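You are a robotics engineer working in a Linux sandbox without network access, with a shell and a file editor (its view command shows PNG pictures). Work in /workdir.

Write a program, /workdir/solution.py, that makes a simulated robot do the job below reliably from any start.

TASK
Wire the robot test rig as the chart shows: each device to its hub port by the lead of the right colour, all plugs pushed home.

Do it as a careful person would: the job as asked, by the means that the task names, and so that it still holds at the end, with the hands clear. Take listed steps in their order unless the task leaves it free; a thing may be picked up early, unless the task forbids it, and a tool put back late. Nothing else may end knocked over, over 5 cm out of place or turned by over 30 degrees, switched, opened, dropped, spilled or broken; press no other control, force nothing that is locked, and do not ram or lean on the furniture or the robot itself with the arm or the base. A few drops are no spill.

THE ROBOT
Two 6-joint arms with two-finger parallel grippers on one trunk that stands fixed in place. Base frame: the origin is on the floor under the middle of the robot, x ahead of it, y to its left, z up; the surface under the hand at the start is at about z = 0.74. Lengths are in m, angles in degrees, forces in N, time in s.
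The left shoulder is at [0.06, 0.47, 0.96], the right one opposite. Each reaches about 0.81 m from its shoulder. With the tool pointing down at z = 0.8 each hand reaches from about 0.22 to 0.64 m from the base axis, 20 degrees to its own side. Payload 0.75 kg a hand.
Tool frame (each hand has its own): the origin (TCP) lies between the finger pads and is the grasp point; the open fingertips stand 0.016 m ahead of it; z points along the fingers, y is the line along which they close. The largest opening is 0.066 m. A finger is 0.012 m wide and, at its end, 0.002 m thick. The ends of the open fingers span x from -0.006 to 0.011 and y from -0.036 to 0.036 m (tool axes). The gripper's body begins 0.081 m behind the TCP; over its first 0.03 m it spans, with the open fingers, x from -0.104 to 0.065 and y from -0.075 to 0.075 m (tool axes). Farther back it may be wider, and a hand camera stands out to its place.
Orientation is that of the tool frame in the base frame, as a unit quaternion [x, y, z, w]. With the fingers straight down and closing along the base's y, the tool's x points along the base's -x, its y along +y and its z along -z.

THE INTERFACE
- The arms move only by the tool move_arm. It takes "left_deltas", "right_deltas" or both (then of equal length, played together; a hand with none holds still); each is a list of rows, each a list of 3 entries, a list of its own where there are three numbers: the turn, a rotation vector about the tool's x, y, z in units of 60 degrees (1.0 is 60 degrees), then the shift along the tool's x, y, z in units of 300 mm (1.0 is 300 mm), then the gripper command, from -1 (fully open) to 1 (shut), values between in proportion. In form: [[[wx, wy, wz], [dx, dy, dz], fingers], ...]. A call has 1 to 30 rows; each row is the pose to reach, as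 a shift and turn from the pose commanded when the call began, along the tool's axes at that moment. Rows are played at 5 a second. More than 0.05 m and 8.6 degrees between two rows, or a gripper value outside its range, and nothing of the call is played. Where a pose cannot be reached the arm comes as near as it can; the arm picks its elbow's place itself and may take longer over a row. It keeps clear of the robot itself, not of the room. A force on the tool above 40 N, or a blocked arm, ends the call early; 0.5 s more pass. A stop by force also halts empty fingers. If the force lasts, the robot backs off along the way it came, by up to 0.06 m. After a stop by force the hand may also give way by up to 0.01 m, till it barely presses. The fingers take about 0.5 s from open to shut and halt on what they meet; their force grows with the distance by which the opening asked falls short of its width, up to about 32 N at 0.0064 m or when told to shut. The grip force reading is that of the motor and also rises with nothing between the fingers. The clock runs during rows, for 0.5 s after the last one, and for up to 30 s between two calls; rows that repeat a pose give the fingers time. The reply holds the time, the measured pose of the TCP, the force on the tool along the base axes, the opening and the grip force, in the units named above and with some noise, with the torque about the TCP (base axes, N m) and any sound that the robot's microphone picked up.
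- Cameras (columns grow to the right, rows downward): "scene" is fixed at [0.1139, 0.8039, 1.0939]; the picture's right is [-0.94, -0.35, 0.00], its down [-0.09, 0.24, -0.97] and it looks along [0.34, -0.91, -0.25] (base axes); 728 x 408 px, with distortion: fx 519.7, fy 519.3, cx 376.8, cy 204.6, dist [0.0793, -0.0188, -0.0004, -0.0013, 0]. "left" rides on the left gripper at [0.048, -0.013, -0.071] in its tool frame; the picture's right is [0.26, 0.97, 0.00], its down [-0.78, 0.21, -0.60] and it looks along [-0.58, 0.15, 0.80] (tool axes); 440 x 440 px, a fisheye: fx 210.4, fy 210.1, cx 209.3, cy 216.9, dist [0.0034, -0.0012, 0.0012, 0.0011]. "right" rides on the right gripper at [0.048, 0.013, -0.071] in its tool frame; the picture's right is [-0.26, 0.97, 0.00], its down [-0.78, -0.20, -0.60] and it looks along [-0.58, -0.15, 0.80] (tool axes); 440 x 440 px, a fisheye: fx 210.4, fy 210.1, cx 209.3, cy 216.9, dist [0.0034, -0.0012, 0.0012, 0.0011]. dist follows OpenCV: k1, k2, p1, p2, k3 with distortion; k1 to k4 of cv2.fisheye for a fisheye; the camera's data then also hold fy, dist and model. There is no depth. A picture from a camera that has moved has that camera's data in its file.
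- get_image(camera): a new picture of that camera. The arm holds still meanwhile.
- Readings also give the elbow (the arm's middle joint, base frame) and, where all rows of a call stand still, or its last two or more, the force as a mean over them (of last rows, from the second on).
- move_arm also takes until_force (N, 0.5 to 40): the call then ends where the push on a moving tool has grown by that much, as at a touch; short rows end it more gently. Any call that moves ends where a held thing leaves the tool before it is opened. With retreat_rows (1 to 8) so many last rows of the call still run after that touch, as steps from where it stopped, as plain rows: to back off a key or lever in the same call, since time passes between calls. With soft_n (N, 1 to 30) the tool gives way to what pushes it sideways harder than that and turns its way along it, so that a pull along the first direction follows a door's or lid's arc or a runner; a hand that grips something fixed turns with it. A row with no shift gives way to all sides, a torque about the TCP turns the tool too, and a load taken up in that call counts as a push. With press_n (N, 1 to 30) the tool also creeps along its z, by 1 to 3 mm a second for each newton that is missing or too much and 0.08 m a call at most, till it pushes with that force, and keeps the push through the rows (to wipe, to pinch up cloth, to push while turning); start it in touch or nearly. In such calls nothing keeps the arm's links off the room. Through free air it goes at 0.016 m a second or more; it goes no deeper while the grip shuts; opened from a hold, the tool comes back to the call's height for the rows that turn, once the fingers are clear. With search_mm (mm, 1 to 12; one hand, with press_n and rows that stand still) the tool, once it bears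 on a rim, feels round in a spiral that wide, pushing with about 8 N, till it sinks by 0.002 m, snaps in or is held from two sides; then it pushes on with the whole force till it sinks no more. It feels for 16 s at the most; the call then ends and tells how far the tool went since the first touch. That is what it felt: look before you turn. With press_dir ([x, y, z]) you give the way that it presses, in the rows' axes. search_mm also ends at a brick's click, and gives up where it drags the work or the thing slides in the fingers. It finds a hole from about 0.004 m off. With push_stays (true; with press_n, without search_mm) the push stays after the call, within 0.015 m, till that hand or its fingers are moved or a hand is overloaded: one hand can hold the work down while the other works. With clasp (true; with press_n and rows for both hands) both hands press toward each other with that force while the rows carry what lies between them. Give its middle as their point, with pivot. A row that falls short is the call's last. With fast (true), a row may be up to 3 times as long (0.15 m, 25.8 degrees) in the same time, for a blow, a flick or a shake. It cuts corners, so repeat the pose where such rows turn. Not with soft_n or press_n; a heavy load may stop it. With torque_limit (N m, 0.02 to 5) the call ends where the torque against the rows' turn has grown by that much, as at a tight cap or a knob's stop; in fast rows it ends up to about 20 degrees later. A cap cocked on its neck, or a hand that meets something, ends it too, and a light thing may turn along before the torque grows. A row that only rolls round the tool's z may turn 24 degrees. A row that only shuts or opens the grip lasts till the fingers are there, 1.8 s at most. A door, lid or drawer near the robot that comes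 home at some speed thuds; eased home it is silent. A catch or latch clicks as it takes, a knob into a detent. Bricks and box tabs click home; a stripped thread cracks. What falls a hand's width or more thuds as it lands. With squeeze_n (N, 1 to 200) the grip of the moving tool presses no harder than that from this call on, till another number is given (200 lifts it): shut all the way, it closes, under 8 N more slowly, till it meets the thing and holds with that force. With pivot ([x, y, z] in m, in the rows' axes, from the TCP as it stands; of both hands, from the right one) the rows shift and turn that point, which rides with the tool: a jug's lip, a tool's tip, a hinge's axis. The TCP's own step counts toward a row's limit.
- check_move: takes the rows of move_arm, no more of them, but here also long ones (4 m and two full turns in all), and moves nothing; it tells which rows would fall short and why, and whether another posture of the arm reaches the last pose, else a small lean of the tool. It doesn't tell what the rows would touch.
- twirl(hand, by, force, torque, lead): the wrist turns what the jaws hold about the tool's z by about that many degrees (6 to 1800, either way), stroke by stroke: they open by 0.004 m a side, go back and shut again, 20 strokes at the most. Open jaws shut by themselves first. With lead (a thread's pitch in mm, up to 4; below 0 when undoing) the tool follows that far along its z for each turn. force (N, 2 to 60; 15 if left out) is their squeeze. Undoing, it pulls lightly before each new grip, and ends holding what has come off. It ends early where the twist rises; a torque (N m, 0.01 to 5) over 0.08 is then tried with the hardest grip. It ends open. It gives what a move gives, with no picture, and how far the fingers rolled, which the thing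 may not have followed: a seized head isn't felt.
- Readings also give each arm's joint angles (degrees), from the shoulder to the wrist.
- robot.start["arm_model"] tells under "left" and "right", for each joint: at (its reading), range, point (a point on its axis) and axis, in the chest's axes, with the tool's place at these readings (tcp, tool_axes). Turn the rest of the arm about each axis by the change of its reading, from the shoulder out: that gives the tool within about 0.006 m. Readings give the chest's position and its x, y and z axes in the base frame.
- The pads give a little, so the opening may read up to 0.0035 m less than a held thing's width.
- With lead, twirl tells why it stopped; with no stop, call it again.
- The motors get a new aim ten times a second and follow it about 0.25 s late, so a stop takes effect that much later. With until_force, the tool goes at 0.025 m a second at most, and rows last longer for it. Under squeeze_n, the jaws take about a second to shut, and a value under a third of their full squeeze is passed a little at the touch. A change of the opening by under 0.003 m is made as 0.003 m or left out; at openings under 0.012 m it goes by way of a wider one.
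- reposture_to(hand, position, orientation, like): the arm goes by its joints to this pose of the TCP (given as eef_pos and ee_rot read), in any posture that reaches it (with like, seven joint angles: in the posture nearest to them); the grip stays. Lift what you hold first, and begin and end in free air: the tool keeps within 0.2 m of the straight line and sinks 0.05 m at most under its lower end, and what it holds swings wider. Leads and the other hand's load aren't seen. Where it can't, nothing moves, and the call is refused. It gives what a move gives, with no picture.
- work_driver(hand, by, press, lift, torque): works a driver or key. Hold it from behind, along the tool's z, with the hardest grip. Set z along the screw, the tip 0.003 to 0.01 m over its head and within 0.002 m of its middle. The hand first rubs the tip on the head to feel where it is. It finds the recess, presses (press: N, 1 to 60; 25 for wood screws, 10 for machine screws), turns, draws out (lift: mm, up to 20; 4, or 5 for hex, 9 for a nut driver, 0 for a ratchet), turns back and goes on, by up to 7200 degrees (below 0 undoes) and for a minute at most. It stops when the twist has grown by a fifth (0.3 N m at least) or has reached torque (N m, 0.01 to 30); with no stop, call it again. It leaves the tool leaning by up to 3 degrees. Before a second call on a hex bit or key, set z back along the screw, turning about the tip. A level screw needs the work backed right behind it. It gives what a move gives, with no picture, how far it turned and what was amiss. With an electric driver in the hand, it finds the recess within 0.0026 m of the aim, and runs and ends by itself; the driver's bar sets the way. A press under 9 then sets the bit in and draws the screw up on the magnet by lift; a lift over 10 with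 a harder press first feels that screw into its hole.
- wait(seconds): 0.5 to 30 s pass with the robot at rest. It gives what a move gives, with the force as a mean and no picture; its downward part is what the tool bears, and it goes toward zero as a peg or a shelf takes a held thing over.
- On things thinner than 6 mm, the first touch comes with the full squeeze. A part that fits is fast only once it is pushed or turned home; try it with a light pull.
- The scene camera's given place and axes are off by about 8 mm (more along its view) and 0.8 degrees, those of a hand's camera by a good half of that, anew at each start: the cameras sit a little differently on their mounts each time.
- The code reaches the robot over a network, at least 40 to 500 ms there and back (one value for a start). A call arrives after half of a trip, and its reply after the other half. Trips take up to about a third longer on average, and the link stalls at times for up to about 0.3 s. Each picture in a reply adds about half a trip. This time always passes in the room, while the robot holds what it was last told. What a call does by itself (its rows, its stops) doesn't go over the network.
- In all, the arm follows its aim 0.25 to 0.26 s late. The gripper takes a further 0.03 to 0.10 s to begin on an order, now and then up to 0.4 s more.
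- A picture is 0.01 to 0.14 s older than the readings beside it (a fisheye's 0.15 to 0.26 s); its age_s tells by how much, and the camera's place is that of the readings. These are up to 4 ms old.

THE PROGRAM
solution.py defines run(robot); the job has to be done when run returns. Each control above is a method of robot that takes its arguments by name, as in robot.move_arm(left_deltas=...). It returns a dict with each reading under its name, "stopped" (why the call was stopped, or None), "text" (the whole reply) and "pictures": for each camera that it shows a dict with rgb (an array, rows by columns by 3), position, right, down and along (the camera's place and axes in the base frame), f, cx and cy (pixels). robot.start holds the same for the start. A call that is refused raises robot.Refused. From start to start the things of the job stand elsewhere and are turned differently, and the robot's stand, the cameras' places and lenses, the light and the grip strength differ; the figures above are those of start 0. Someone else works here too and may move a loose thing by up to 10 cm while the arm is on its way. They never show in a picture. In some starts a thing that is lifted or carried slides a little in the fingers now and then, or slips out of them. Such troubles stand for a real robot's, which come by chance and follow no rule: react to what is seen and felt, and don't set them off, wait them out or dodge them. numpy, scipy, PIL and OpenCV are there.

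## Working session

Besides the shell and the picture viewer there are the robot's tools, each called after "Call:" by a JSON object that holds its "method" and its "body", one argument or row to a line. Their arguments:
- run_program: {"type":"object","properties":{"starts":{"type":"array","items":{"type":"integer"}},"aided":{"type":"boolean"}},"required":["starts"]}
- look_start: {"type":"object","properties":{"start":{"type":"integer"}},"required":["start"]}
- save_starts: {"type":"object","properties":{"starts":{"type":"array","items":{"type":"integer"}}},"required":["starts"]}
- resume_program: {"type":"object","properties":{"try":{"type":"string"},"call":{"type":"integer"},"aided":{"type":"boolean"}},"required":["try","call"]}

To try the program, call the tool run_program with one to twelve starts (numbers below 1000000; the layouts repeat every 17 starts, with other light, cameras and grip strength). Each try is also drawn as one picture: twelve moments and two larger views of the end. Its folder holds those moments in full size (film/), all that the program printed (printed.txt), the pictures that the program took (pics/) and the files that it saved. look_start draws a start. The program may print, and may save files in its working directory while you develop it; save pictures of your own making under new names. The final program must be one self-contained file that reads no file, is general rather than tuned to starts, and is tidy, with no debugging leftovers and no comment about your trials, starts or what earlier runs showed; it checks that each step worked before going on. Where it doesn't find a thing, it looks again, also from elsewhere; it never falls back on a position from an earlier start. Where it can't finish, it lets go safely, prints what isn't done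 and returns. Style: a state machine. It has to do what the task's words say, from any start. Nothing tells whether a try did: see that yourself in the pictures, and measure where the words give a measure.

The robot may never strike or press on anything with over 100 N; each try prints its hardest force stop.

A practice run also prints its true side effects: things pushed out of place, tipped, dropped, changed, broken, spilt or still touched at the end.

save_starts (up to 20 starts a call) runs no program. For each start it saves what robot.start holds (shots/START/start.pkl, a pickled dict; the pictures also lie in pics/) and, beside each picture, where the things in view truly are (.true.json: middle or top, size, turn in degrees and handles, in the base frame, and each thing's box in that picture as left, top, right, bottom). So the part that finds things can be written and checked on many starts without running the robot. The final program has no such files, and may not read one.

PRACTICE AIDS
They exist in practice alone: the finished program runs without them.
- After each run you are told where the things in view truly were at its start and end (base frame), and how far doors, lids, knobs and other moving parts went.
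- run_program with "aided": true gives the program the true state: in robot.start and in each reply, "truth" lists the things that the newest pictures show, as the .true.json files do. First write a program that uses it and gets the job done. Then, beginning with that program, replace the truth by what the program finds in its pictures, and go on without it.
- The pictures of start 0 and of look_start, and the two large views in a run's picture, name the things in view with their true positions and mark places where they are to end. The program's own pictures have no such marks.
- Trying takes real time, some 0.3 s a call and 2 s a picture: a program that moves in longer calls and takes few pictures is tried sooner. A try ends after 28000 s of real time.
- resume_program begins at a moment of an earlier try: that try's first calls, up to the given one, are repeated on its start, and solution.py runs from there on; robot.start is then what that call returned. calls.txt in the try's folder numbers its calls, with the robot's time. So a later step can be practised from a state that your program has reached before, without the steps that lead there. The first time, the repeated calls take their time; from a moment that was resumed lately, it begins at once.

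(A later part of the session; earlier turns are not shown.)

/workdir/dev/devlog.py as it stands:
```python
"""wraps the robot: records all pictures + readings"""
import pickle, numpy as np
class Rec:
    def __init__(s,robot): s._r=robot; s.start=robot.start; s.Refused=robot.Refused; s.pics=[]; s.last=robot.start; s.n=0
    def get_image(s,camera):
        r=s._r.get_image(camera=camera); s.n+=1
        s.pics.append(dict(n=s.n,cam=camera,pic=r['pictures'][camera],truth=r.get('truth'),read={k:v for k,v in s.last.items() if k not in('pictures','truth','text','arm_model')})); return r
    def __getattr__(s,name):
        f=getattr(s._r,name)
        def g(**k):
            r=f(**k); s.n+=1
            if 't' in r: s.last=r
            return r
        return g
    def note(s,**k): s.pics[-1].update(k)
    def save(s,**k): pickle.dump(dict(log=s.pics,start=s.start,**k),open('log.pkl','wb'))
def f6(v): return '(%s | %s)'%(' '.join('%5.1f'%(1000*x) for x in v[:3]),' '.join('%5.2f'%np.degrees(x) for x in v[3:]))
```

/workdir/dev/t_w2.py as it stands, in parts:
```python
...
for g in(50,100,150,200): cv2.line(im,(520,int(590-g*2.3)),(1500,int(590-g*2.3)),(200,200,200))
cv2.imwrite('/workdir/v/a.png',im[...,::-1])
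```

Call:
{"method": "run_program", "body": {
  "starts": [36,37,38,39,46]
}}

```text
start 36: the program ran to its end; ended at 928 s after 550 calls; force stops 0; side effects: none; picture: runs/025_start36/film.png
truly, at the start (base frame, m): red lead middle [0.307, 0.207, 0.743]; red plug middle [0.41, 0.241, 0.747], turned -88.0 degrees; red plug middle [0.413, 0.179, 0.747], turned -88.0 degrees; yellow lead middle [0.286, 0.354, 0.743]; yellow plug middle [0.393, 0.34, 0.747], turned -114.0 degrees; yellow plug middle [0.368, 0.283, 0.747], turned -114.0 degrees; white lead middle [0.352, 0.056, 0.743]; white plug middle [0.436, 0.128, 0.747], turned -66.0 degrees; white plug middle [0.461, 0.071, 0.747], turned -66.0 degrees; orange lead middle [0.258, -0.032, 0.743]; orange plug middle [0.369, -0.034, 0.747], turned -108.0 degrees; orange plug middle [0.35, -0.094, 0.747], turned -108.0 degrees; blue lead middle [0.288, -0.308, 0.743]; blue plug middle [0.396, -0.31, 0.748], turned -109.0 degrees; blue plug middle [0.378, -0.37, 0.747], turned -107.0 degrees; black lead middle [0.315, -0.269, 0.744]
truly, at the end (base frame, m): red lead middle [0.391, 0.218, 0.762]; red plug middle [0.475, 0.335, 0.778], turned -90.0 degrees; red plug middle [0.475, 0.101, 0.778], turned -92.0 degrees; yellow lead middle [0.383, 0.157, 0.762]; yellow plug middle [0.475, 0.255, 0.778], turned -90.0 degrees; yellow plug middle [0.475, 0.06, 0.778], turned -90.0 degrees; white lead middle [0.378, 0.097, 0.759]; white plug middle [0.477, 0.175, 0.778], turned -90.0 degrees; white plug middle [0.477, 0.02, 0.778], turned -90.0 degrees; orange lead middle [0.378, -0.098, 0.758]; orange plug middle [0.477, -0.02, 0.778], turned -89.0 degrees; orange plug middle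 [0.477, -0.175, 0.778], turned -90.0 degrees; blue lead middle [0.402, -0.155, 0.766]; blue plug middle [0.475, -0.255, 0.778], turned -91.0 degrees; blue plug middle [0.474, -0.061, 0.778], turned 112.0 degrees; black lead middle [0.392, -0.219, 0.762]

start 37: the program ran to its end; ended at 1127 s after 564 calls; force stops 0; side effects: none; picture: runs/025_start37/film.png
truly, at the start (base frame, m): red lead middle [0.284, 0.254, 0.743]; red plug middle [0.393, 0.266, 0.747], turned -100.0 degrees; red plug middle [0.381, 0.205, 0.747], turned -100.0 degrees; yellow lead middle [0.339, 0.416, 0.743]; yellow plug middle [0.447, 0.408, 0.747], turned -111.0 degrees; yellow plug middle [0.425, 0.35, 0.747], turned -111.0 degrees; white lead middle [0.399, 0.026, 0.743]; white plug middle [0.47, 0.108, 0.747], turned -54.0 degrees; white plug middle [0.506, 0.058, 0.747], turned -54.0 degrees; orange lead middle [0.35, -0.073, 0.744]; orange plug middle [0.433, 0.0, 0.747], turned -62.0 degrees; orange plug middle [0.458, -0.052, 0.747], turned -64.0 degrees; blue lead middle [0.408, -0.332, 0.743]; blue plug middle [0.495, -0.267, 0.747], turned -69.0 degrees; blue plug middle [0.517, -0.325, 0.747], turned -69.0 degrees; black lead middle [0.356, -0.113, 0.744]
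truly, at the end (base frame, m): red lead middle [0.441, 0.267, 0.763]; red plug middle [0.525, 0.385, 0.778], turned -90.0 degrees; red plug middle [0.525, 0.15, 0.778], turned -90.0 degrees; yellow lead middle [0.433, 0.207, 0.762]; yellow plug middle [0.525, 0.305, 0.778], turned -90.0 degrees; yellow plug middle [0.525, 0.11, 0.778], turned -90.0 degrees; white lead middle [0.428, 0.152, 0.759]; white plug middle [0.527, 0.225, 0.778], turned -90.0 degrees; white plug middle [0.527, 0.07, 0.778], turned -91.0 degrees; orange lead middle [0.427, -0.047, 0.76]; orange plug middle [0.527, 0.03, 0.778], turned -89.0 degrees; orange plug middle [0.527, -0.125, 0.778], turned -90.0 degrees; blue lead middle [0.433, -0.108, 0.762]; blue plug middle [0.524, -0.206, 0.778], turned -88.0 degrees; black lead middle [0.442, -0.168, 0.759]; black plug middle [0.524, -0.051, 0.778], turned -88.0 degrees

start 38: the program ran to its end; ended at 820 s after 513 calls; force stops 0; side effects: none; picture: runs/025_start38/film.png
truly, at the start (base frame, m): red lead middle [0.38, 0.124, 0.743]; red plug middle [0.469, 0.187, 0.747], turned -71.0 degrees; red plug middle [0.489, 0.129, 0.747], turned -71.0 degrees; yellow lead middle [0.273, 0.25, 0.743]; yellow plug middle [0.363, 0.31, 0.747], turned -73.0 degrees; yellow plug middle [0.382, 0.25, 0.747], turned -73.0 degrees; white lead middle [0.357, 0.045, 0.743]; white plug middle [0.463, 0.076, 0.747], turned -90.0 degrees; white plug middle [0.463, 0.014, 0.747], turned -90.0 degrees; orange lead middle [0.291, -0.122, 0.743]; orange plug middle [0.389, -0.07, 0.747], turned -78.0 degrees; orange plug middle [0.401, -0.13, 0.747], turned -77.0 degrees; blue lead middle [0.386, -0.338, 0.743]; blue plug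 middle [0.493, -0.361, 0.747], turned -119.0 degrees; blue plug middle [0.463, -0.415, 0.747], turned -119.0 degrees; black lead middle [0.389, -0.183, 0.743]
truly, at the end (base frame, m): red lead middle [0.44, 0.169, 0.762]; red plug middle [0.525, 0.285, 0.778], turned -90.0 degrees; red plug middle [0.524, 0.051, 0.778], turned -93.0 degrees; yellow lead middle [0.432, 0.108, 0.762]; yellow plug middle [0.525, 0.205, 0.778], turned -90.0 degrees; yellow plug middle [0.524, 0.011, 0.778], turned -93.0 degrees; white lead middle [0.428, 0.048, 0.76]; white plug middle [0.527, 0.125, 0.778], turned -90.0 degrees; white plug middle [0.527, -0.03, 0.778], turned -92.0 degrees; orange lead middle [0.428, -0.147, 0.759]; orange plug middle [0.527, -0.07, 0.778], turned -90.0 degrees; orange plug middle [0.527, -0.225, 0.778], turned -90.0 degrees; blue lead middle [0.433, -0.207, 0.762]; blue plug middle [0.525, -0.11, 0.778], turned -90.0 degrees; blue plug middle [0.525, -0.305, 0.778], turned -90.0 degrees; black lead middle [0.441, -0.266, 0.763]

start 39: the program ran to its end; ended at 871 s after 531 calls; force stops 0; side effects: none; picture: runs/025_start39/film.png
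truly, at the start (base frame, m): red lead middle [0.281, 0.225, 0.743]; red plug middle [0.374, 0.281, 0.747], turned -75.0 degrees; red plug middle [0.39, 0.221, 0.747], turned -75.0 degrees; yellow lead middle [0.396, 0.286, 0.743]; yellow plug middle [0.471, 0.364, 0.747], turned -60.0 degrees; yellow plug middle [0.502, 0.31, 0.747], turned -60.0 degrees; white lead middle [0.393, 0.147, 0.743]; white plug middle [0.502, 0.131, 0.747], turned -115.0 degrees; white plug middle [0.476, 0.075, 0.747], turned -115.0 degrees; orange lead middle [0.302, -0.05, 0.743]; orange plug middle [0.38, 0.029, 0.747], turned -61.0 degrees; orange plug middle [0.41, -0.026, 0.747], turned -61.0 degrees; blue lead middle [0.251, -0.166, 0.742]; blue plug middle [0.359, -0.158, 0.747], turned -103.0 degrees; blue plug middle [0.345, -0.219, 0.747], turned -103.0 degrees; black lead middle [0.381, -0.225, 0.746]
truly, at the end (base frame, m): red lead middle [0.441, 0.267, 0.763]; red plug middle [0.525, 0.385, 0.778], turned -90.0 degrees; red plug middle [0.525, 0.15, 0.778], turned -90.0 degrees; yellow lead middle [0.433, 0.207, 0.762]; yellow plug middle [0.525, 0.305, 0.778], turned -90.0 degrees; yellow plug middle [0.525, 0.11, 0.778], turned -90.0 degrees; white lead middle [0.428, 0.147, 0.759]; white plug middle [0.527, 0.225, 0.778], turned -90.0 degrees; white plug middle [0.527, 0.07, 0.778], turned -90.0 degrees; orange lead middle [0.428, -0.048, 0.759]; orange plug middle [0.527, 0.03, 0.778], turned -90.0 degrees; orange plug middle [0.527, -0.125, 0.778], turned -90.0 degrees; blue lead middle [0.433, -0.107, 0.761]; blue plug middle [0.525, -0.011, 0.778], turned -89.0 degrees; blue plug middle [0.525, -0.205, 0.778], turned -90.0 degrees; black lead middle [0.442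, -0.166, 0.761]

start 46: the program ran to its end; ended at 991 s after 599 calls; force stops 0; side effects: none; picture: runs/025_start46/film.png
truly, at the start (base frame, m): red lead middle [0.255, 0.247, 0.743]; red plug middle [0.353, 0.295, 0.747], turned -81.0 degrees; red plug middle [0.363, 0.234, 0.747], turned -81.0 degrees; yellow lead middle [0.331, 0.373, 0.743]; yellow plug middle [0.439, 0.388, 0.747], turned -98.0 degrees; yellow plug middle [0.43, 0.327, 0.747], turned -98.0 degrees; white lead middle [0.316, 0.055, 0.744]; white plug middle [0.397, 0.129, 0.747], turned -64.0 degrees; white plug middle [0.426, 0.074, 0.747], turned -65.0 degrees; orange lead middle [0.251, -0.013, 0.743]; orange plug middle [0.336, 0.058, 0.747], turned -68.0 degrees; orange plug middle [0.361, 0.002, 0.747], turned -65.0 degrees; blue lead middle [0.302, -0.314, 0.743]; blue plug middle [0.381, -0.24, 0.747], turned -63.0 degrees; blue plug middle [0.409, -0.295, 0.747], turned -63.0 degrees; black lead middle [0.282, -0.069, 0.745]
truly, at the end (base frame, m): red lead middle [0.39, 0.267, 0.765]; red plug middle [0.475, 0.385, 0.778], turned -90.0 degrees; red plug middle [0.475, 0.15, 0.778], turned -90.0 degrees; yellow lead middle [0.383, 0.207, 0.762]; yellow plug middle [0.475, 0.305, 0.778], turned -90.0 degrees; yellow plug middle [0.475, 0.11, 0.778], turned -90.0 degrees; white lead middle [0.378, 0.148, 0.759]; white plug middle [0.477, 0.225, 0.778], turned -90.0 degrees; white plug middle [0.477, 0.07, 0.778], turned -90.0 degrees; orange lead middle [0.378, -0.047, 0.759]; orange plug middle [0.477, 0.03, 0.778], turned -89.0 degrees; orange plug middle [0.477, -0.125, 0.778], turned -90.0 degrees; blue lead middle [0.383, -0.106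, 0.761]; blue plug middle [0.475, -0.01, 0.778], turned -89.0 degrees; blue plug middle [0.475, -0.205, 0.778], turned -90.0 degrees; black lead middle [0.392, -0.166, 0.762]
```

View /workdir/runs/025_start36/film.png

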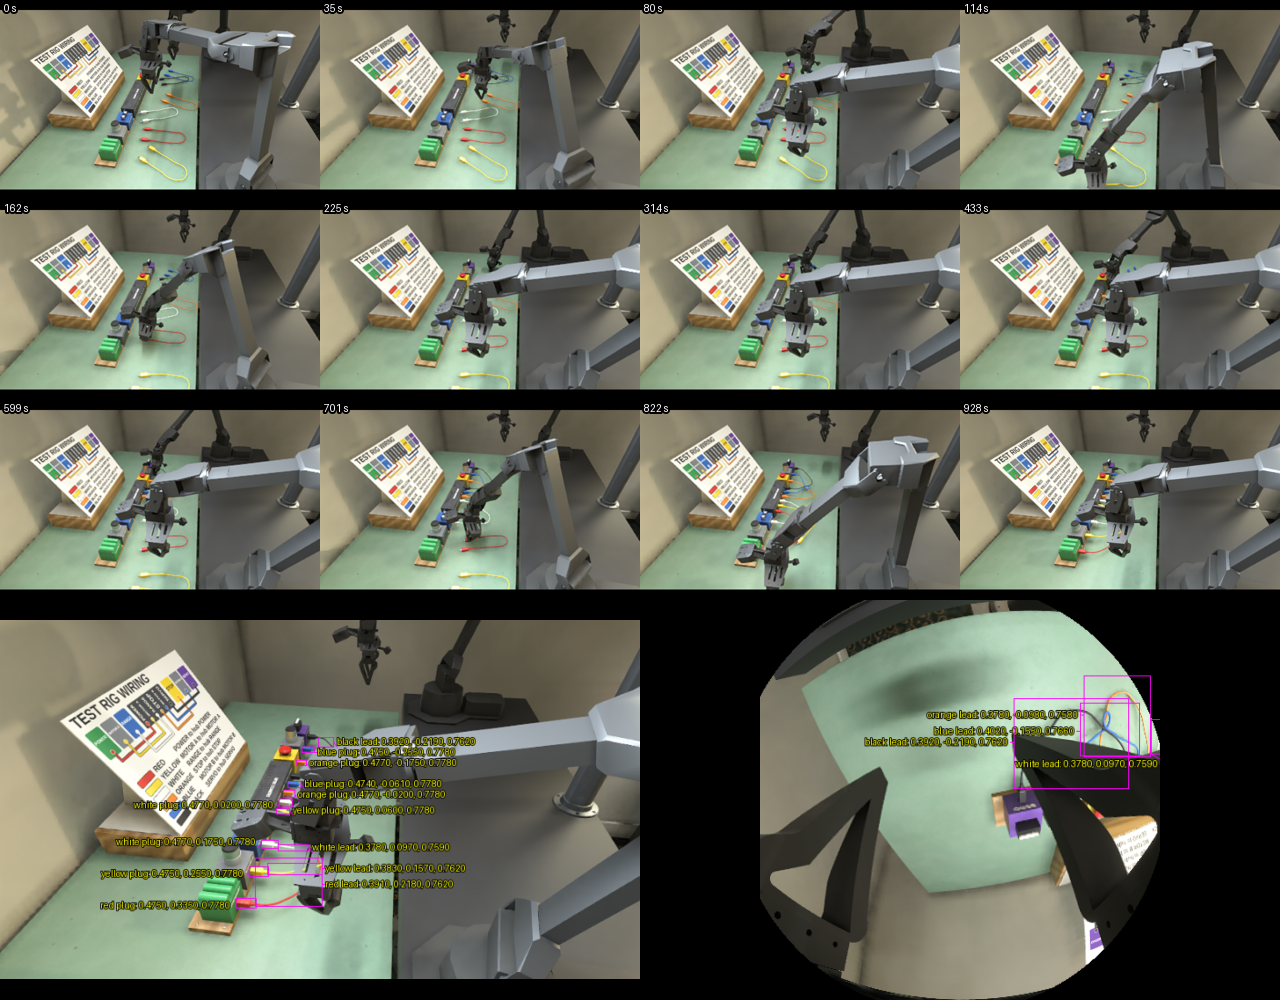

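```bash
cd /workdir/runs; ls 025_start36 025_start36/film; for s in 36 37 38 39 46; do echo == $s; cat 025_start$s/printed.txt; done; head -20 025_start36/calls.txt; ls 025_start36/pics | tail -8
```

```text
025_start36:
calls.txt
film
film.png
pics
printed.txt
solution.py

025_start36/film:
00_0s.png
01_35s.png
02_80s.png
03_114s.png
04_162s.png
05_225s.png
06_314s.png
07_433s.png
08_599s.png
09_701s.png
10_822s.png
11_928s.png
== 36
== 37
== 38
== 39
== 46
1 5.7 s move_arm
2 8.6 s move_arm
3 10.4 s move_arm
4 10.6 s get_image
5 12.6 s move_arm
6 12.8 s get_image
7 15.4 s move_arm
8 15.6 s get_image
9 18.3 s move_arm
10 18.5 s get_image
11 21.4 s move_arm
12 21.6 s get_image
13 23.7 s move_arm
14 23.9 s get_image
15 26.6 s move_arm
16 26.8 s get_image
17 29.1 s move_arm
18 29.2 s get_image
19 31.7 s move_arm
20 31.9 s get_image
595_left.json
595_left.png
599_right.json
599_right.png
601_right.json
601_right.png
603_right.json
603_right.png
```

```bash
cd /workdir/dev; cat > last.py <<'E'
"""last.py run [n]: montage of the last n hand pictures of a run"""
import sys,glob,cv2,numpy as np
runs=sys.argv[1].split(','); n=int(sys.argv[2]) if len(sys.argv)>2 else 6
cols=int(sys.argv[3]) if len(sys.argv)>3 else 3
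ims=[]
for r in runs:
    fs=sorted(glob.glob('/workdir/runs/%s/pics/*.png'%r))[-n:]
    for f in fs:
        im=cv2.imread(f)[20:300,20:420]; im=cv2.resize(im,None,fx=1.5,fy=1.5,interpolation=cv2.INTER_CUBIC)
        im=im[::-1,::-1].copy()
        cv2.putText(im,r[4:]+' '+f.split('/')[-1][:-4],(5,18),0,0.6,(0,255,255),1); ims.append(im)
while len(ims)%cols: ims.append(np.zeros_like(ims[0]))
cv2.imwrite('/workdir/v/a.png',np.vstack([np.hstack(ims[i:i+cols]) for i in range(0,len(ims),cols)]))
E
python last.py 025_start36 6
```

```text
(no output)
```

View /workdir/v/a.png

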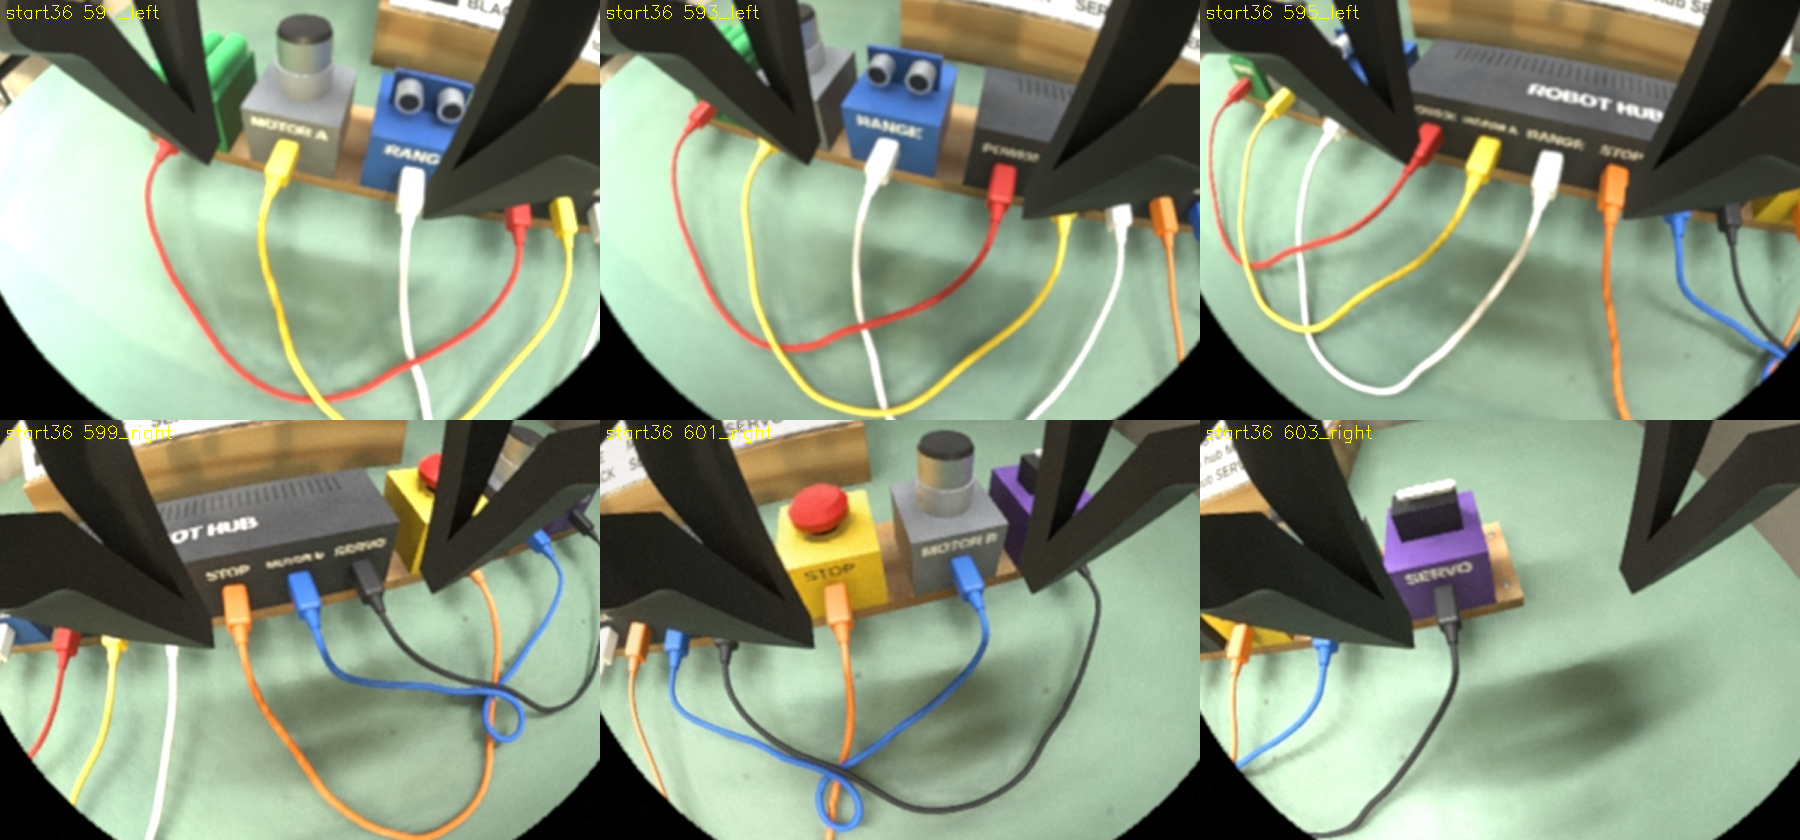

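```bash
cd /workdir/dev; cat > last.py <<'E'
"""last.py runs [n] [cols]: montage of the last n right-hand pictures of runs"""
import sys,glob,cv2,numpy as np
runs=sys.argv[1].split(','); n=int(sys.argv[2]) if len(sys.argv)>2 else 6
cols=int(sys.argv[3]) if len(sys.argv)>3 else 3
side=sys.argv[4] if len(sys.argv)>4 else 'right'
ims=[]
for r in runs:
  for d in sorted(glob.glob('/workdir/runs/%s'%r)):
    fs=sorted(glob.glob(d+'/pics/*%s.png'%side),key=lambda f:int(f.split('/')[-1].split('_')[0]))[-n:]
    for f in fs:
        im=cv2.imread(f)[90:290,50:390]; im=cv2.resize(im,None,fx=1.2,fy=1.2,interpolation=cv2.INTER_CUBIC)
        im=im[::-1,::-1].copy()
        cv2.putText(im,d.split('_')[-1]+' '+f.split('/')[-1][:-4],(5,18),0,0.5,(0,255,255),1); ims.append(im)
while len(ims)%cols: ims.append(np.zeros_like(ims[0]))
cv2.imwrite('/workdir/v/a.png',np.vstack([np.hstack(ims[i:i+cols]) for i in range(0,len(ims),cols)]))
E
python last.py 025_start37,025_start38,025_start39,025_start46 3 3; grep -c . ../runs/025_start37/calls.txt; grep -v 'move_arm$\|get_image$' ../runs/025_start37/calls.txt | head
```

```text
564
```

View /workdir/v/a.png

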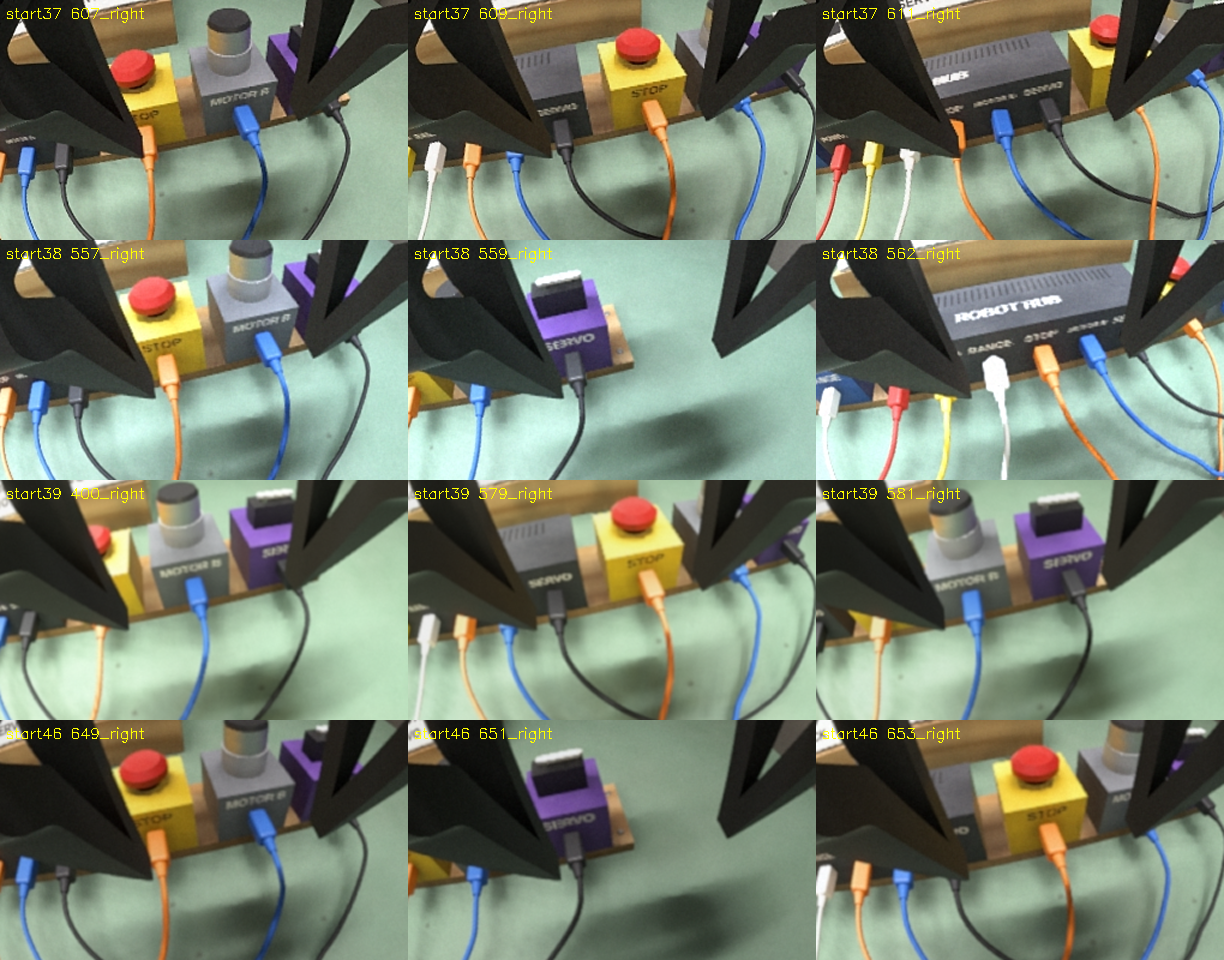

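```bash
cd /workdir; cat > solution.py <<'E'
import sys; sys.path.insert(0,'/workdir/dev')
from devjob import *
E
```

```text
(no output)
```

Call:
{"method": "run_program", "body": {
  "starts": [40,41,42,43,44,45,47,48,49,50],
  "aided": true
}}

```text
start 40: the program ran to its end; ended at 835 s after 526 calls; force stops 1, the hardest at 40 N; side effects: none; picture: runs/026_start40/film.png
truly, at the start (base frame, m): red lead middle [0.389, 0.205, 0.744]; red plug middle [0.501, 0.213, 0.747], turned -99.0 degrees; red plug middle [0.482, 0.154, 0.747], turned -100.0 degrees; yellow lead middle [0.36, 0.265, 0.744]; yellow plug middle [0.433, 0.344, 0.747], turned -57.0 degrees; yellow plug middle [0.466, 0.292, 0.747], turned -62.0 degrees; white lead middle [0.349, 0.105, 0.743]; white plug middle [0.46, 0.102, 0.747], turned -108.0 degrees; white plug middle [0.441, 0.043, 0.747], turned -108.0 degrees; orange lead middle [0.393, -0.056, 0.743]; orange plug middle [0.495, -0.015, 0.747], turned -85.0 degrees; orange plug middle [0.501, -0.077, 0.747], turned -85.0 degrees; blue lead middle [0.405, -0.301, 0.743]; blue plug middle [0.512, -0.285, 0.747], turned -98.0 degrees; blue plug middle [0.504, -0.346, 0.747], turned -98.0 degrees; black lead middle [0.404, -0.212, 0.743]
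truly, at the end (base frame, m): red lead middle [0.464, 0.197, 0.769]; red plug middle [0.524, 0.334, 0.778], turned -86.0 degrees; red plug middle [0.525, 0.1, 0.778], turned -90.0 degrees; yellow lead middle [0.455, 0.173, 0.777]; yellow plug middle [0.525, 0.255, 0.778], turned -90.0 degrees; yellow plug middle [0.524, 0.061, 0.778], turned -93.0 degrees; white lead middle [0.428, 0.096, 0.759]; white plug middle [0.527, 0.175, 0.778], turned -90.0 degrees; white plug middle [0.527, 0.02, 0.778], turned -90.0 degrees; orange lead middle [0.427, -0.098, 0.76]; orange plug middle [0.527, -0.02, 0.778], turned -89.0 degrees; orange plug middle [0.527, -0.175, 0.778], turned -90.0 degrees; blue lead middle [0.433, -0.159, 0.76]; blue plug middle [0.524, -0.061, 0.778], turned -87.0 degrees; blue plug middle [0.525, -0.255, 0.778], turned -89.0 degrees; black lead middle [0.44, -0.216, 0.763]
filled 12 real 590 s t 835.3 {'grasp': 21, 'set_down': 8, 'enter': 12, 'push': 12, 'inspect': 1} pops 0

start 41: the program ran to its end; ended at 782 s after 505 calls; force stops 0; side effects: none; picture: runs/026_start41/film.png
truly, at the start (base frame, m): red lead middle [0.389, 0.201, 0.743]; red plug middle [0.495, 0.176, 0.747], turned -120.0 degrees; red plug middle [0.465, 0.122, 0.747], turned -120.0 degrees; yellow lead middle [0.333, 0.356, 0.743]; yellow plug middle [0.44, 0.338, 0.747], turned -116.0 degrees; yellow plug middle [0.412, 0.282, 0.747], turned -116.0 degrees; white lead middle [0.36, 0.001, 0.743]; white plug middle [0.462, 0.045, 0.747], turned -83.0 degrees; white plug middle [0.469, -0.017, 0.747], turned -83.0 degrees; orange lead middle [0.323, -0.172, 0.745]; orange plug middle [0.412, -0.102, 0.747], turned -69.0 degrees; orange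 plug middle [0.427, -0.154, 0.747], turned -63.0 degrees; blue lead middle [0.266, -0.308, 0.743]; blue plug middle [0.375, -0.313, 0.747], turned -109.0 degrees; blue plug middle [0.355, -0.371, 0.747], turned -109.0 degrees; black lead middle [0.378, -0.244, 0.744]
truly, at the end (base frame, m): red lead middle [0.441, 0.168, 0.761]; red plug middle [0.525, 0.285, 0.778], turned -90.0 degrees; red plug middle [0.525, 0.05, 0.778], turned -91.0 degrees; yellow lead middle [0.432, 0.108, 0.76]; yellow plug middle [0.524, 0.205, 0.777], turned -90.0 degrees; yellow plug middle [0.524, 0.011, 0.778], turned -93.0 degrees; white lead middle [0.428, 0.048, 0.759]; white plug middle [0.527, 0.125, 0.778], turned -90.0 degrees; white plug middle [0.527, -0.03, 0.778], turned -92.0 degrees; orange lead middle [0.428, -0.148, 0.761]; orange plug middle [0.527, -0.07, 0.778], turned -90.0 degrees; blue lead middle [0.432, -0.207, 0.765]; blue plug middle [0.525, -0.11, 0.778], turned -90.0 degrees; blue plug middle [0.525, -0.305, 0.778], turned -90.0 degrees; black lead middle [0.444, -0.262, 0.763]; black plug middle [0.525, -0.385, 0.778], turned 177.0 degrees
filled 12 real 562 s t 782.5 {'grasp': 20, 'set_down': 8, 'enter': 12, 'push': 12, 'tug': 1, 'inspect': 1} pops 0

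start 42: the program ran to its end; ended at 928 s after 527 calls; force stops 0; side effects: none; picture: runs/026_start42/film.png
truly, at the start (base frame, m): red lead middle [0.351, 0.205, 0.743]; red plug middle [0.442, 0.265, 0.747], turned -74.0 degrees; red plug middle [0.459, 0.205, 0.747], turned -73.0 degrees; yellow lead middle [0.348, 0.31, 0.743]; yellow plug middle [0.415, 0.396, 0.747], turned -55.0 degrees; yellow plug middle [0.451, 0.345, 0.747], turned -55.0 degrees; white lead middle [0.265, 0.152, 0.744]; white plug middle [0.375, 0.157, 0.747], turned -105.0 degrees; white plug middle [0.361, 0.095, 0.747], turned -105.0 degrees; orange lead middle [0.336, -0.045, 0.743]; orange plug middle [0.406, 0.038, 0.747], turned -53.0 degrees; orange plug middle [0.443, -0.011, 0.747], turned -53.0 degrees; blue lead middle [0.297, -0.273, 0.743]; blue plug middle [0.403, -0.252, 0.747], turned -95.0 degrees; blue plug middle [0.398, -0.314, 0.747], turned -95.0 degrees; black lead middle [0.25, -0.17, 0.743]
truly, at the end (base frame, m): red lead middle [0.391, 0.267, 0.762]; red plug middle [0.475, 0.385, 0.778], turned -90.0 degrees; red plug middle [0.475, 0.15, 0.778], turned -90.0 degrees; yellow lead middle [0.383, 0.208, 0.762]; yellow plug middle [0.475, 0.305, 0.778], turned -90.0 degrees; yellow plug middle [0.475, 0.11, 0.778], turned -90.0 degrees; white lead middle [0.378, 0.148, 0.759]; white plug middle [0.477, 0.225, 0.778], turned -90.0 degrees; white plug middle [0.477, 0.07, 0.778], turned -90.0 degrees; orange lead middle [0.378, -0.044, 0.76]; orange plug middle [0.477, 0.03, 0.778], turned -89.0 degrees; orange plug middle [0.477, -0.125, 0.778], turned -90.0 degrees; blue lead middle [0.383, -0.108, 0.761]; blue plug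 middle [0.474, -0.011, 0.778], turned -87.0 degrees; blue plug middle [0.475, -0.205, 0.778], turned -90.0 degrees; black lead middle [0.392, -0.166, 0.762]
filled 12 real 595 s t 928.3 {'grasp': 21, 'set_down': 9, 'tug': 2, 'enter': 12, 'push': 12, 'inspect': 1} pops 0

start 43: the program ran to its end; ended at 863 s after 551 calls; force stops 0; side effects: none; picture: runs/026_start43/film.png
truly, at the start (base frame, m): red lead middle [0.325, 0.195, 0.743]; red plug middle [0.425, 0.238, 0.747], turned -84.0 degrees; red plug middle [0.432, 0.176, 0.747], turned -84.0 degrees; yellow lead middle [0.357, 0.334, 0.743]; yellow plug middle [0.458, 0.376, 0.747], turned -84.0 degrees; yellow plug middle [0.464, 0.314, 0.747], turned -84.0 degrees; white lead middle [0.32, 0.106, 0.743]; white plug middle [0.43, 0.112, 0.747], turned -104.0 degrees; white plug middle [0.416, 0.051, 0.747], turned -104.0 degrees; orange lead middle [0.267, -0.023, 0.743]; orange plug middle [0.373, -0.054, 0.747], turned -123.0 degrees; orange plug middle [0.339, -0.106, 0.747], turned -123.0 degrees; blue lead middle [0.313, -0.299, 0.744]; blue plug middle [0.416, -0.262, 0.747], turned -86.0 degrees; blue plug middle [0.419, -0.324, 0.747], turned -87.0 degrees; black lead middle [0.354, -0.234, 0.743]
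truly, at the end (base frame, m): red lead middle [0.391, 0.218, 0.762]; red plug middle [0.475, 0.335, 0.778], turned -90.0 degrees; red plug middle [0.475, 0.1, 0.778], turned -91.0 degrees; yellow lead middle [0.383, 0.16, 0.762]; yellow plug middle [0.475, 0.255, 0.778], turned -90.0 degrees; yellow plug middle [0.475, 0.06, 0.778], turned -91.0 degrees; white lead middle [0.378, 0.098, 0.759]; white plug middle [0.477, 0.175, 0.778], turned -90.0 degrees; white plug middle [0.477, 0.02, 0.778], turned -90.0 degrees; orange lead middle [0.378, -0.097, 0.759]; orange plug middle [0.477, -0.175, 0.778], turned -90.0 degrees; blue lead middle [0.383, -0.157, 0.762]; blue plug middle [0.475, -0.06, 0.778], turned -90.0 degrees; blue plug middle [0.475, -0.255, 0.778], turned -90.0 degrees; black lead middle [0.391, -0.216, 0.762]; black plug middle [0.475, -0.1, 0.778], turned -90.0 degrees
filled 12 real 586 s t 863.3 {'grasp': 21, 'set_down': 10, 'enter': 12, 'push': 12, 'tug': 2, 'inspect': 1} pops 0

start 44: the program ran to its end; ended at 1015 s after 561 calls; force stops 0; side effects: none; picture: runs/026_start44/film.png
truly, at the start (base frame, m): red lead middle [0.27, 0.223, 0.743]; red plug middle [0.371, 0.264, 0.747], turned -85.0 degrees; red plug middle [0.376, 0.202, 0.747], turned -85.0 degrees; yellow lead middle [0.358, 0.417, 0.743]; yellow plug middle [0.465, 0.399, 0.747], turned -116.0 degrees; yellow plug middle [0.438, 0.343, 0.747], turned -116.0 degrees; white lead middle [0.397, 0.198, 0.743]; white plug middle [0.498, 0.243, 0.747], turned -83.0 degrees; white plug middle [0.506, 0.181, 0.747], turned -83.0 degrees; orange lead middle [0.346, -0.075, 0.744]; orange plug middle [0.418, 0.014, 0.747], turned -54.0 degrees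; orange plug middle [0.446, -0.039, 0.747], turned -52.0 degrees; blue lead middle [0.394, -0.365, 0.743]; blue plug middle [0.458, -0.278, 0.747], turned -53.0 degrees; blue plug middle [0.496, -0.327, 0.747], turned -53.0 degrees; black lead middle [0.335, -0.152, 0.744]
truly, at the end (base frame, m): red lead middle [0.441, 0.267, 0.762]; red plug middle [0.525, 0.385, 0.778], turned -90.0 degrees; red plug middle [0.525, 0.15, 0.778], turned -90.0 degrees; yellow lead middle [0.433, 0.208, 0.762]; yellow plug middle [0.525, 0.305, 0.778], turned -90.0 degrees; yellow plug middle [0.525, 0.11, 0.778], turned -90.0 degrees; white lead middle [0.428, 0.148, 0.759]; white plug middle [0.527, 0.225, 0.778], turned -90.0 degrees; white plug middle [0.527, 0.07, 0.778], turned -90.0 degrees; orange lead middle [0.447, -0.047, 0.761]; orange plug middle [0.527, 0.03, 0.778], turned -89.0 degrees; orange plug middle [0.527, -0.125, 0.778], turned -90.0 degrees; blue lead middle [0.432, -0.109, 0.761]; blue plug middle [0.524, -0.011, 0.778], turned -87.0 degrees; blue plug middle [0.525, -0.205, 0.778], turned -89.0 degrees; black lead middle [0.444, -0.158, 0.761]
filled 12 real 648 s t 1015.1 {'grasp': 22, 'set_down': 10, 'enter': 12, 'push': 12, 'tug': 2, 'search': 1, 'inspect': 1} pops 0

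start 45: the program ran to its end; ended at 1009 s after 564 calls; force stops 0; side effects: none; picture: runs/026_start45/film.png
truly, at the start (base frame, m): red lead middle [0.264, 0.128, 0.743]; red plug middle [0.365, 0.168, 0.747], turned -85.0 degrees; red plug middle [0.371, 0.107, 0.747], turned -85.0 degrees; yellow lead middle [0.397, 0.263, 0.743]; yellow plug middle [0.482, 0.331, 0.747], turned -68.0 degrees; yellow plug middle [0.505, 0.273, 0.747], turned -68.0 degrees; white lead middle [0.358, 0.084, 0.743]; white plug middle [0.471, 0.106, 0.747], turned -120.0 degrees; white plug middle [0.44, 0.053, 0.747], turned -120.0 degrees; orange lead middle [0.403, -0.197, 0.743]; orange plug middle [0.474, -0.112, 0.747], turned -56.0 degrees; orange plug middle [0.509, -0.164, 0.747], turned -56.0 degrees; blue lead middle [0.405, -0.424, 0.743]; blue plug middle [0.505, -0.381, 0.747], turned -83.0 degrees; blue plug middle [0.512, -0.443, 0.747], turned -83.0 degrees; black lead middle [0.32, -0.319, 0.743]
truly, at the end (base frame, m): red lead middle [0.442, 0.167, 0.76]; red plug middle [0.525, 0.285, 0.778], turned -90.0 degrees; red plug middle [0.525, 0.05, 0.778], turned -90.0 degrees; yellow lead middle [0.433, 0.107, 0.759]; yellow plug middle [0.525, 0.205, 0.778], turned -90.0 degrees; yellow plug middle [0.524, 0.011, 0.778], turned -92.0 degrees; white lead middle [0.436, 0.027, 0.761]; white plug middle [0.527, 0.125, 0.778], turned -90.0 degrees; white plug middle [0.527, -0.03, 0.778], turned -91.0 degrees; orange lead middle [0.428, -0.148, 0.759]; orange plug middle [0.527, -0.07, 0.778], turned -89.0 degrees; orange plug middle [0.527, -0.225, 0.778], turned -90.0 degrees; blue lead middle [0.432, -0.208, 0.762];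 blue plug middle [0.525, -0.111, 0.778], turned -89.0 degrees; blue plug middle [0.525, -0.305, 0.778], turned -90.0 degrees; black lead middle [0.441, -0.268, 0.762]
filled 12 real 652 s t 1009.4 {'grasp': 22, 'set_down': 10, 'tug': 2, 'enter': 12, 'push': 12, 'inspect': 1} pops 0

start 47: the program ran to its end; ended at 989 s after 566 calls; force stops 0; side effects: none; picture: runs/026_start47/film.png
truly, at the start (base frame, m): red lead middle [0.306, 0.3, 0.743]; red plug middle [0.4, 0.354, 0.747], turned -77.0 degrees; red plug middle [0.415, 0.294, 0.747], turned -77.0 degrees; yellow lead middle [0.275, 0.427, 0.743]; yellow plug middle [0.38, 0.453, 0.747], turned -93.0 degrees; yellow plug middle [0.377, 0.391, 0.747], turned -93.0 degrees; white lead middle [0.339, 0.192, 0.743]; white plug middle [0.442, 0.233, 0.747], turned -85.0 degrees; white plug middle [0.447, 0.172, 0.747], turned -85.0 degrees; orange lead middle [0.372, 0.008, 0.743]; orange plug middle [0.451, 0.086, 0.747], turned -62.0 degrees; orange plug middle [0.48, 0.031, 0.747], turned -62.0 degrees; blue lead middle [0.279, -0.243, 0.743]; blue plug middle [0.383, -0.211, 0.747], turned -90.0 degrees; blue plug middle [0.384, -0.273, 0.747], turned -90.0 degrees; black lead middle [0.336, -0.12, 0.743]
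truly, at the end (base frame, m): red lead middle [0.441, 0.317, 0.763]; red plug middle [0.525, 0.435, 0.778], turned -90.0 degrees; red plug middle [0.525, 0.2, 0.778], turned -90.0 degrees; yellow lead middle [0.433, 0.257, 0.762]; yellow plug middle [0.525, 0.355, 0.778], turned -90.0 degrees; yellow plug middle [0.525, 0.16, 0.778], turned -90.0 degrees; white lead middle [0.428, 0.198, 0.759]; white plug middle [0.527, 0.275, 0.778], turned -90.0 degrees; white plug middle [0.527, 0.12, 0.778], turned -91.0 degrees; orange lead middle [0.428, 0.003, 0.759]; orange plug middle [0.527, 0.08, 0.778], turned -90.0 degrees; orange plug middle [0.527, -0.075, 0.778], turned -90.0 degrees; blue lead middle [0.432, -0.059, 0.763]; blue plug middle [0.524, 0.039, 0.778], turned -86.0 degrees; blue plug middle [0.525, -0.155, 0.778], turned -89.0 degrees; black lead middle [0.441, -0.117, 0.762]
filled 12 real 623 s t 989.3 {'grasp': 22, 'set_down': 10, 'enter': 14, 'push': 14, 'straighten': 2, 'tug': 1, 'inspect': 1} pops 0

start 48: the program ran to its end; ended at 1048 s after 588 calls; force stops 0; side effects: none; picture: runs/026_start48/film.png
truly, at the start (base frame, m): red lead middle [0.35, 0.166, 0.743]; red plug middle [0.459, 0.158, 0.747], turned -111.0 degrees; red plug middle [0.437, 0.1, 0.747], turned -111.0 degrees; yellow lead middle [0.398, 0.359, 0.743]; yellow plug middle [0.5, 0.322, 0.747], turned -126.0 degrees; yellow plug middle [0.463, 0.272, 0.747], turned -126.0 degrees; white lead middle [0.357, -0.053, 0.743]; white plug middle [0.447, 0.012, 0.747], turned -70.0 degrees; white plug middle [0.468, -0.046, 0.747], turned -70.0 degrees; orange lead middle [0.386, -0.179, 0.749]; orange plug middle [0.472, -0.112, 0.747],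 turned -68.0 degrees; orange plug middle [0.496, -0.17, 0.747], turned -68.0 degrees; blue lead middle [0.401, -0.426, 0.743]; blue plug middle [0.476, -0.348, 0.747], turned -61.0 degrees; blue plug middle [0.507, -0.402, 0.747], turned -61.0 degrees; black lead middle [0.317, -0.216, 0.743]
truly, at the end (base frame, m): red lead middle [0.44, 0.166, 0.762]; red plug middle [0.524, 0.284, 0.778], turned -87.0 degrees; red plug middle [0.524, 0.051, 0.778], turned -93.0 degrees; yellow lead middle [0.433, 0.109, 0.76]; yellow plug middle [0.525, 0.205, 0.778], turned -90.0 degrees; yellow plug middle [0.524, 0.011, 0.778], turned -93.0 degrees; white lead middle [0.428, 0.048, 0.759]; white plug middle [0.527, 0.125, 0.778], turned -90.0 degrees; white plug middle [0.527, -0.03, 0.778], turned -91.0 degrees; orange lead middle [0.445, -0.182, 0.761]; orange plug middle [0.527, -0.07, 0.778], turned -89.0 degrees; orange plug middle [0.527, -0.225, 0.778], turned -90.0 degrees; blue lead middle [0.433, -0.207, 0.761]; blue plug middle [0.525, -0.11, 0.778], turned -90.0 degrees; blue plug middle [0.525, -0.305, 0.778], turned -90.0 degrees; black lead middle [0.461, -0.266, 0.767]
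filled 12 real 716 s t 1048.2 {'search': 5, 'grasp': 21, 'set_down': 9, 'tug': 3, 'enter': 12, 'push': 12, 'inspect': 1} pops 0

start 49: the program ran to its end; ended at 917 s after 578 calls; force stops 0; side effects: none; picture: runs/026_start49/film.png
truly, at the start (base frame, m): red lead middle [0.322, 0.325, 0.743]; red plug middle [0.426, 0.356, 0.747], turned -90.0 degrees; red plug middle [0.426, 0.294, 0.747], turned -90.0 degrees; yellow lead middle [0.34, 0.414, 0.743]; yellow plug middle [0.437, 0.462, 0.747], turned -80.0 degrees; yellow plug middle [0.448, 0.401, 0.747], turned -80.0 degrees; white lead middle [0.37, 0.2, 0.743]; white plug middle [0.476, 0.233, 0.747], turned -89.0 degrees; white plug middle [0.477, 0.171, 0.747], turned -89.0 degrees; orange lead middle [0.36, 0.079, 0.743]; orange plug middle [0.471, 0.082, 0.747], turned -105.0 degrees; orange plug middle [0.455, 0.022, 0.747], turned -105.0 degrees; blue lead middle [0.29, -0.24, 0.743]; blue plug middle [0.374, -0.17, 0.747], turned -67.0 degrees; blue plug middle [0.398, -0.227, 0.747], turned -67.0 degrees; black lead middle [0.32, -0.078, 0.743]
truly, at the end (base frame, m): red lead middle [0.441, 0.317, 0.762]; red plug middle [0.525, 0.435, 0.778], turned -90.0 degrees; red plug middle [0.525, 0.2, 0.778], turned -91.0 degrees; yellow lead middle [0.433, 0.259, 0.762]; yellow plug middle [0.525, 0.355, 0.778], turned -90.0 degrees; yellow plug middle [0.525, 0.16, 0.778], turned -91.0 degrees; white lead middle [0.428, 0.198, 0.759]; white plug middle [0.527, 0.275, 0.778], turned -90.0 degrees; white plug middle [0.527, 0.12, 0.778], turned -91.0 degrees; orange lead middle [0.428, 0.002, 0.759]; orange plug middle [0.527, 0.08, 0.778], turned -90.0 degrees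; orange plug middle [0.527, -0.075, 0.778], turned -91.0 degrees; blue lead middle [0.432, -0.059, 0.763]; blue plug middle [0.524, 0.039, 0.778], turned -86.0 degrees; blue plug middle [0.525, -0.155, 0.778], turned -90.0 degrees; black lead middle [0.441, -0.116, 0.763]
filled 12 real 612 s t 916.5 {'grasp': 22, 'set_down': 10, 'enter': 14, 'push': 14, 'straighten': 2, 'search': 2, 'tug': 1, 'inspect': 1} pops 0

start 50: the program ran to its end; ended at 817 s after 517 calls; force stops 1, the hardest at 40 N; side effects: none; picture: runs/026_start50/film.png
truly, at the start (base frame, m): red lead middle [0.256, 0.055, 0.742]; red plug middle [0.33, 0.135, 0.747], turned -59.0 degrees; red plug middle [0.362, 0.082, 0.747], turned -59.0 degrees; yellow lead middle [0.276, 0.297, 0.743]; yellow plug middle [0.368, 0.355, 0.747], turned -74.0 degrees; yellow plug middle [0.385, 0.296, 0.747], turned -74.0 degrees; white lead middle [0.322, 0.082, 0.747]; white plug middle [0.435, 0.078, 0.747], turned -114.0 degrees; white plug middle [0.409, 0.021, 0.747], turned -114.0 degrees; orange lead middle [0.369, -0.046, 0.743]; orange plug middle [0.479, -0.056, 0.747], turned -111.0 degrees; orange plug middle [0.457, -0.114, 0.747], turned -111.0 degrees; blue lead middle [0.399, -0.436, 0.743]; blue plug middle [0.476, -0.359, 0.747], turned -62.0 degrees; blue plug middle [0.505, -0.413, 0.747], turned -62.0 degrees; black lead middle [0.34, -0.251, 0.743]
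truly, at the end (base frame, m): red lead middle [0.442, 0.218, 0.759]; red plug middle [0.525, 0.335, 0.778], turned -90.0 degrees; red plug middle [0.525, 0.101, 0.778], turned -92.0 degrees; yellow lead middle [0.433, 0.157, 0.762]; yellow plug middle [0.525, 0.255, 0.778], turned -90.0 degrees; yellow plug middle [0.525, 0.06, 0.778], turned -90.0 degrees; white lead middle [0.428, 0.092, 0.762]; white plug middle [0.527, 0.175, 0.778], turned -90.0 degrees; white plug middle [0.527, 0.02, 0.778], turned -90.0 degrees; orange lead middle [0.428, -0.097, 0.759]; orange plug middle [0.527, -0.02, 0.778], turned -89.0 degrees; orange plug middle [0.527, -0.175, 0.778], turned -90.0 degrees; blue lead middle [0.433, -0.155, 0.76]; blue plug middle [0.525, -0.06, 0.778], turned -90.0 degrees; blue plug middle [0.524, -0.255, 0.777], turned -91.0 degrees; black lead middle [0.442, -0.216, 0.761]
filled 12 real 584 s t 817.0 {'grasp': 20, 'set_down': 8, 'tug': 2, 'enter': 12, 'push': 12, 'inspect': 1} pops 0
```

```bash
cd /workdir/dev; cat devlog.py | head -60; cat lg.py | head -30; grep -n '!' ../runs/026_start*/states.txt | grep -v "None \['snap'\]\|None snap" | cut -c1-200 | head -30
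```

```text
"""wraps the robot: records all pictures + readings"""
import pickle, numpy as np
class Rec:
    def __init__(s,robot): s._r=robot; s.start=robot.start; s.Refused=robot.Refused; s.pics=[]; s.last=robot.start; s.n=0
    def get_image(s,camera):
        r=s._r.get_image(camera=camera); s.n+=1
        s.pics.append(dict(n=s.n,cam=camera,pic=r['pictures'][camera],truth=r.get('truth'),read={k:v for k,v in s.last.items() if k not in('pictures','truth','text','arm_model')})); return r
    def __getattr__(s,name):
        f=getattr(s._r,name)
        def g(**k):
            r=f(**k); s.n+=1
            if 't' in r: s.last=r
            return r
        return g
    def note(s,**k): s.pics[-1].update(k)
    def save(s,**k): pickle.dump(dict(log=s.pics,start=s.start,**k),open('log.pkl','wb'))
def f6(v): return '(%s | %s)'%(' '.join('%5.1f'%(1000*x) for x in v[:3]),' '.join('%5.2f'%np.degrees(x) for x in v[3:]))
import pickle, numpy as np, cv2
from PIL import Image, ImageDraw
def load(run): 
    import glob
    return pickle.load(open(glob.glob(f'/workdir/runs/{int(str(run).split(".")[0]):03d}_start{(str(run).split(".")+["*"])[1]}/log.pkl')[0],'rb'))
def grid(ims,out,cols=3,scale=1.0,labels=None,interp=cv2.INTER_CUBIC):
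    ims=[cv2.resize(np.ascontiguousarray(i),None,fx=scale,fy=scale,interpolation=interp if scale>=1 else cv2.INTER_AREA) if scale!=1 else i.copy() for i in ims]
    w=max(i.shape[1] for i in ims);h=max(i.shape[0] for i in ims)
    W=np.zeros((h*((len(ims)+cols-1)//cols),w*min(cols,len(ims)),3),np.uint8)
    for k,i in enumerate(ims):
        if i.ndim==2: i=np.dstack([i]*3)
        i=np.ascontiguousarray(i)
        if labels: cv2.putText(i,str(labels[k]),(2,12),0,0.4,(255,255,0),1)
        W[h*(k//cols):h*(k//cols)+i.shape[0],w*(k%cols):w*(k%cols)+i.shape[1]]=i
    Image.fromarray(W).save('/workdir/v/'+out)
../runs/026_start40/states.txt:133:    ! 322 stopped in row 2 (right hand): the force on the tool passed its limit  None [-0.1  2.1  3.1]
../runs/026_start50/states.txt:41:    ! 140 stopped in row 1 (left hand): the force on the tool passed its limit a None [-0.5  1.8  2.3]
```

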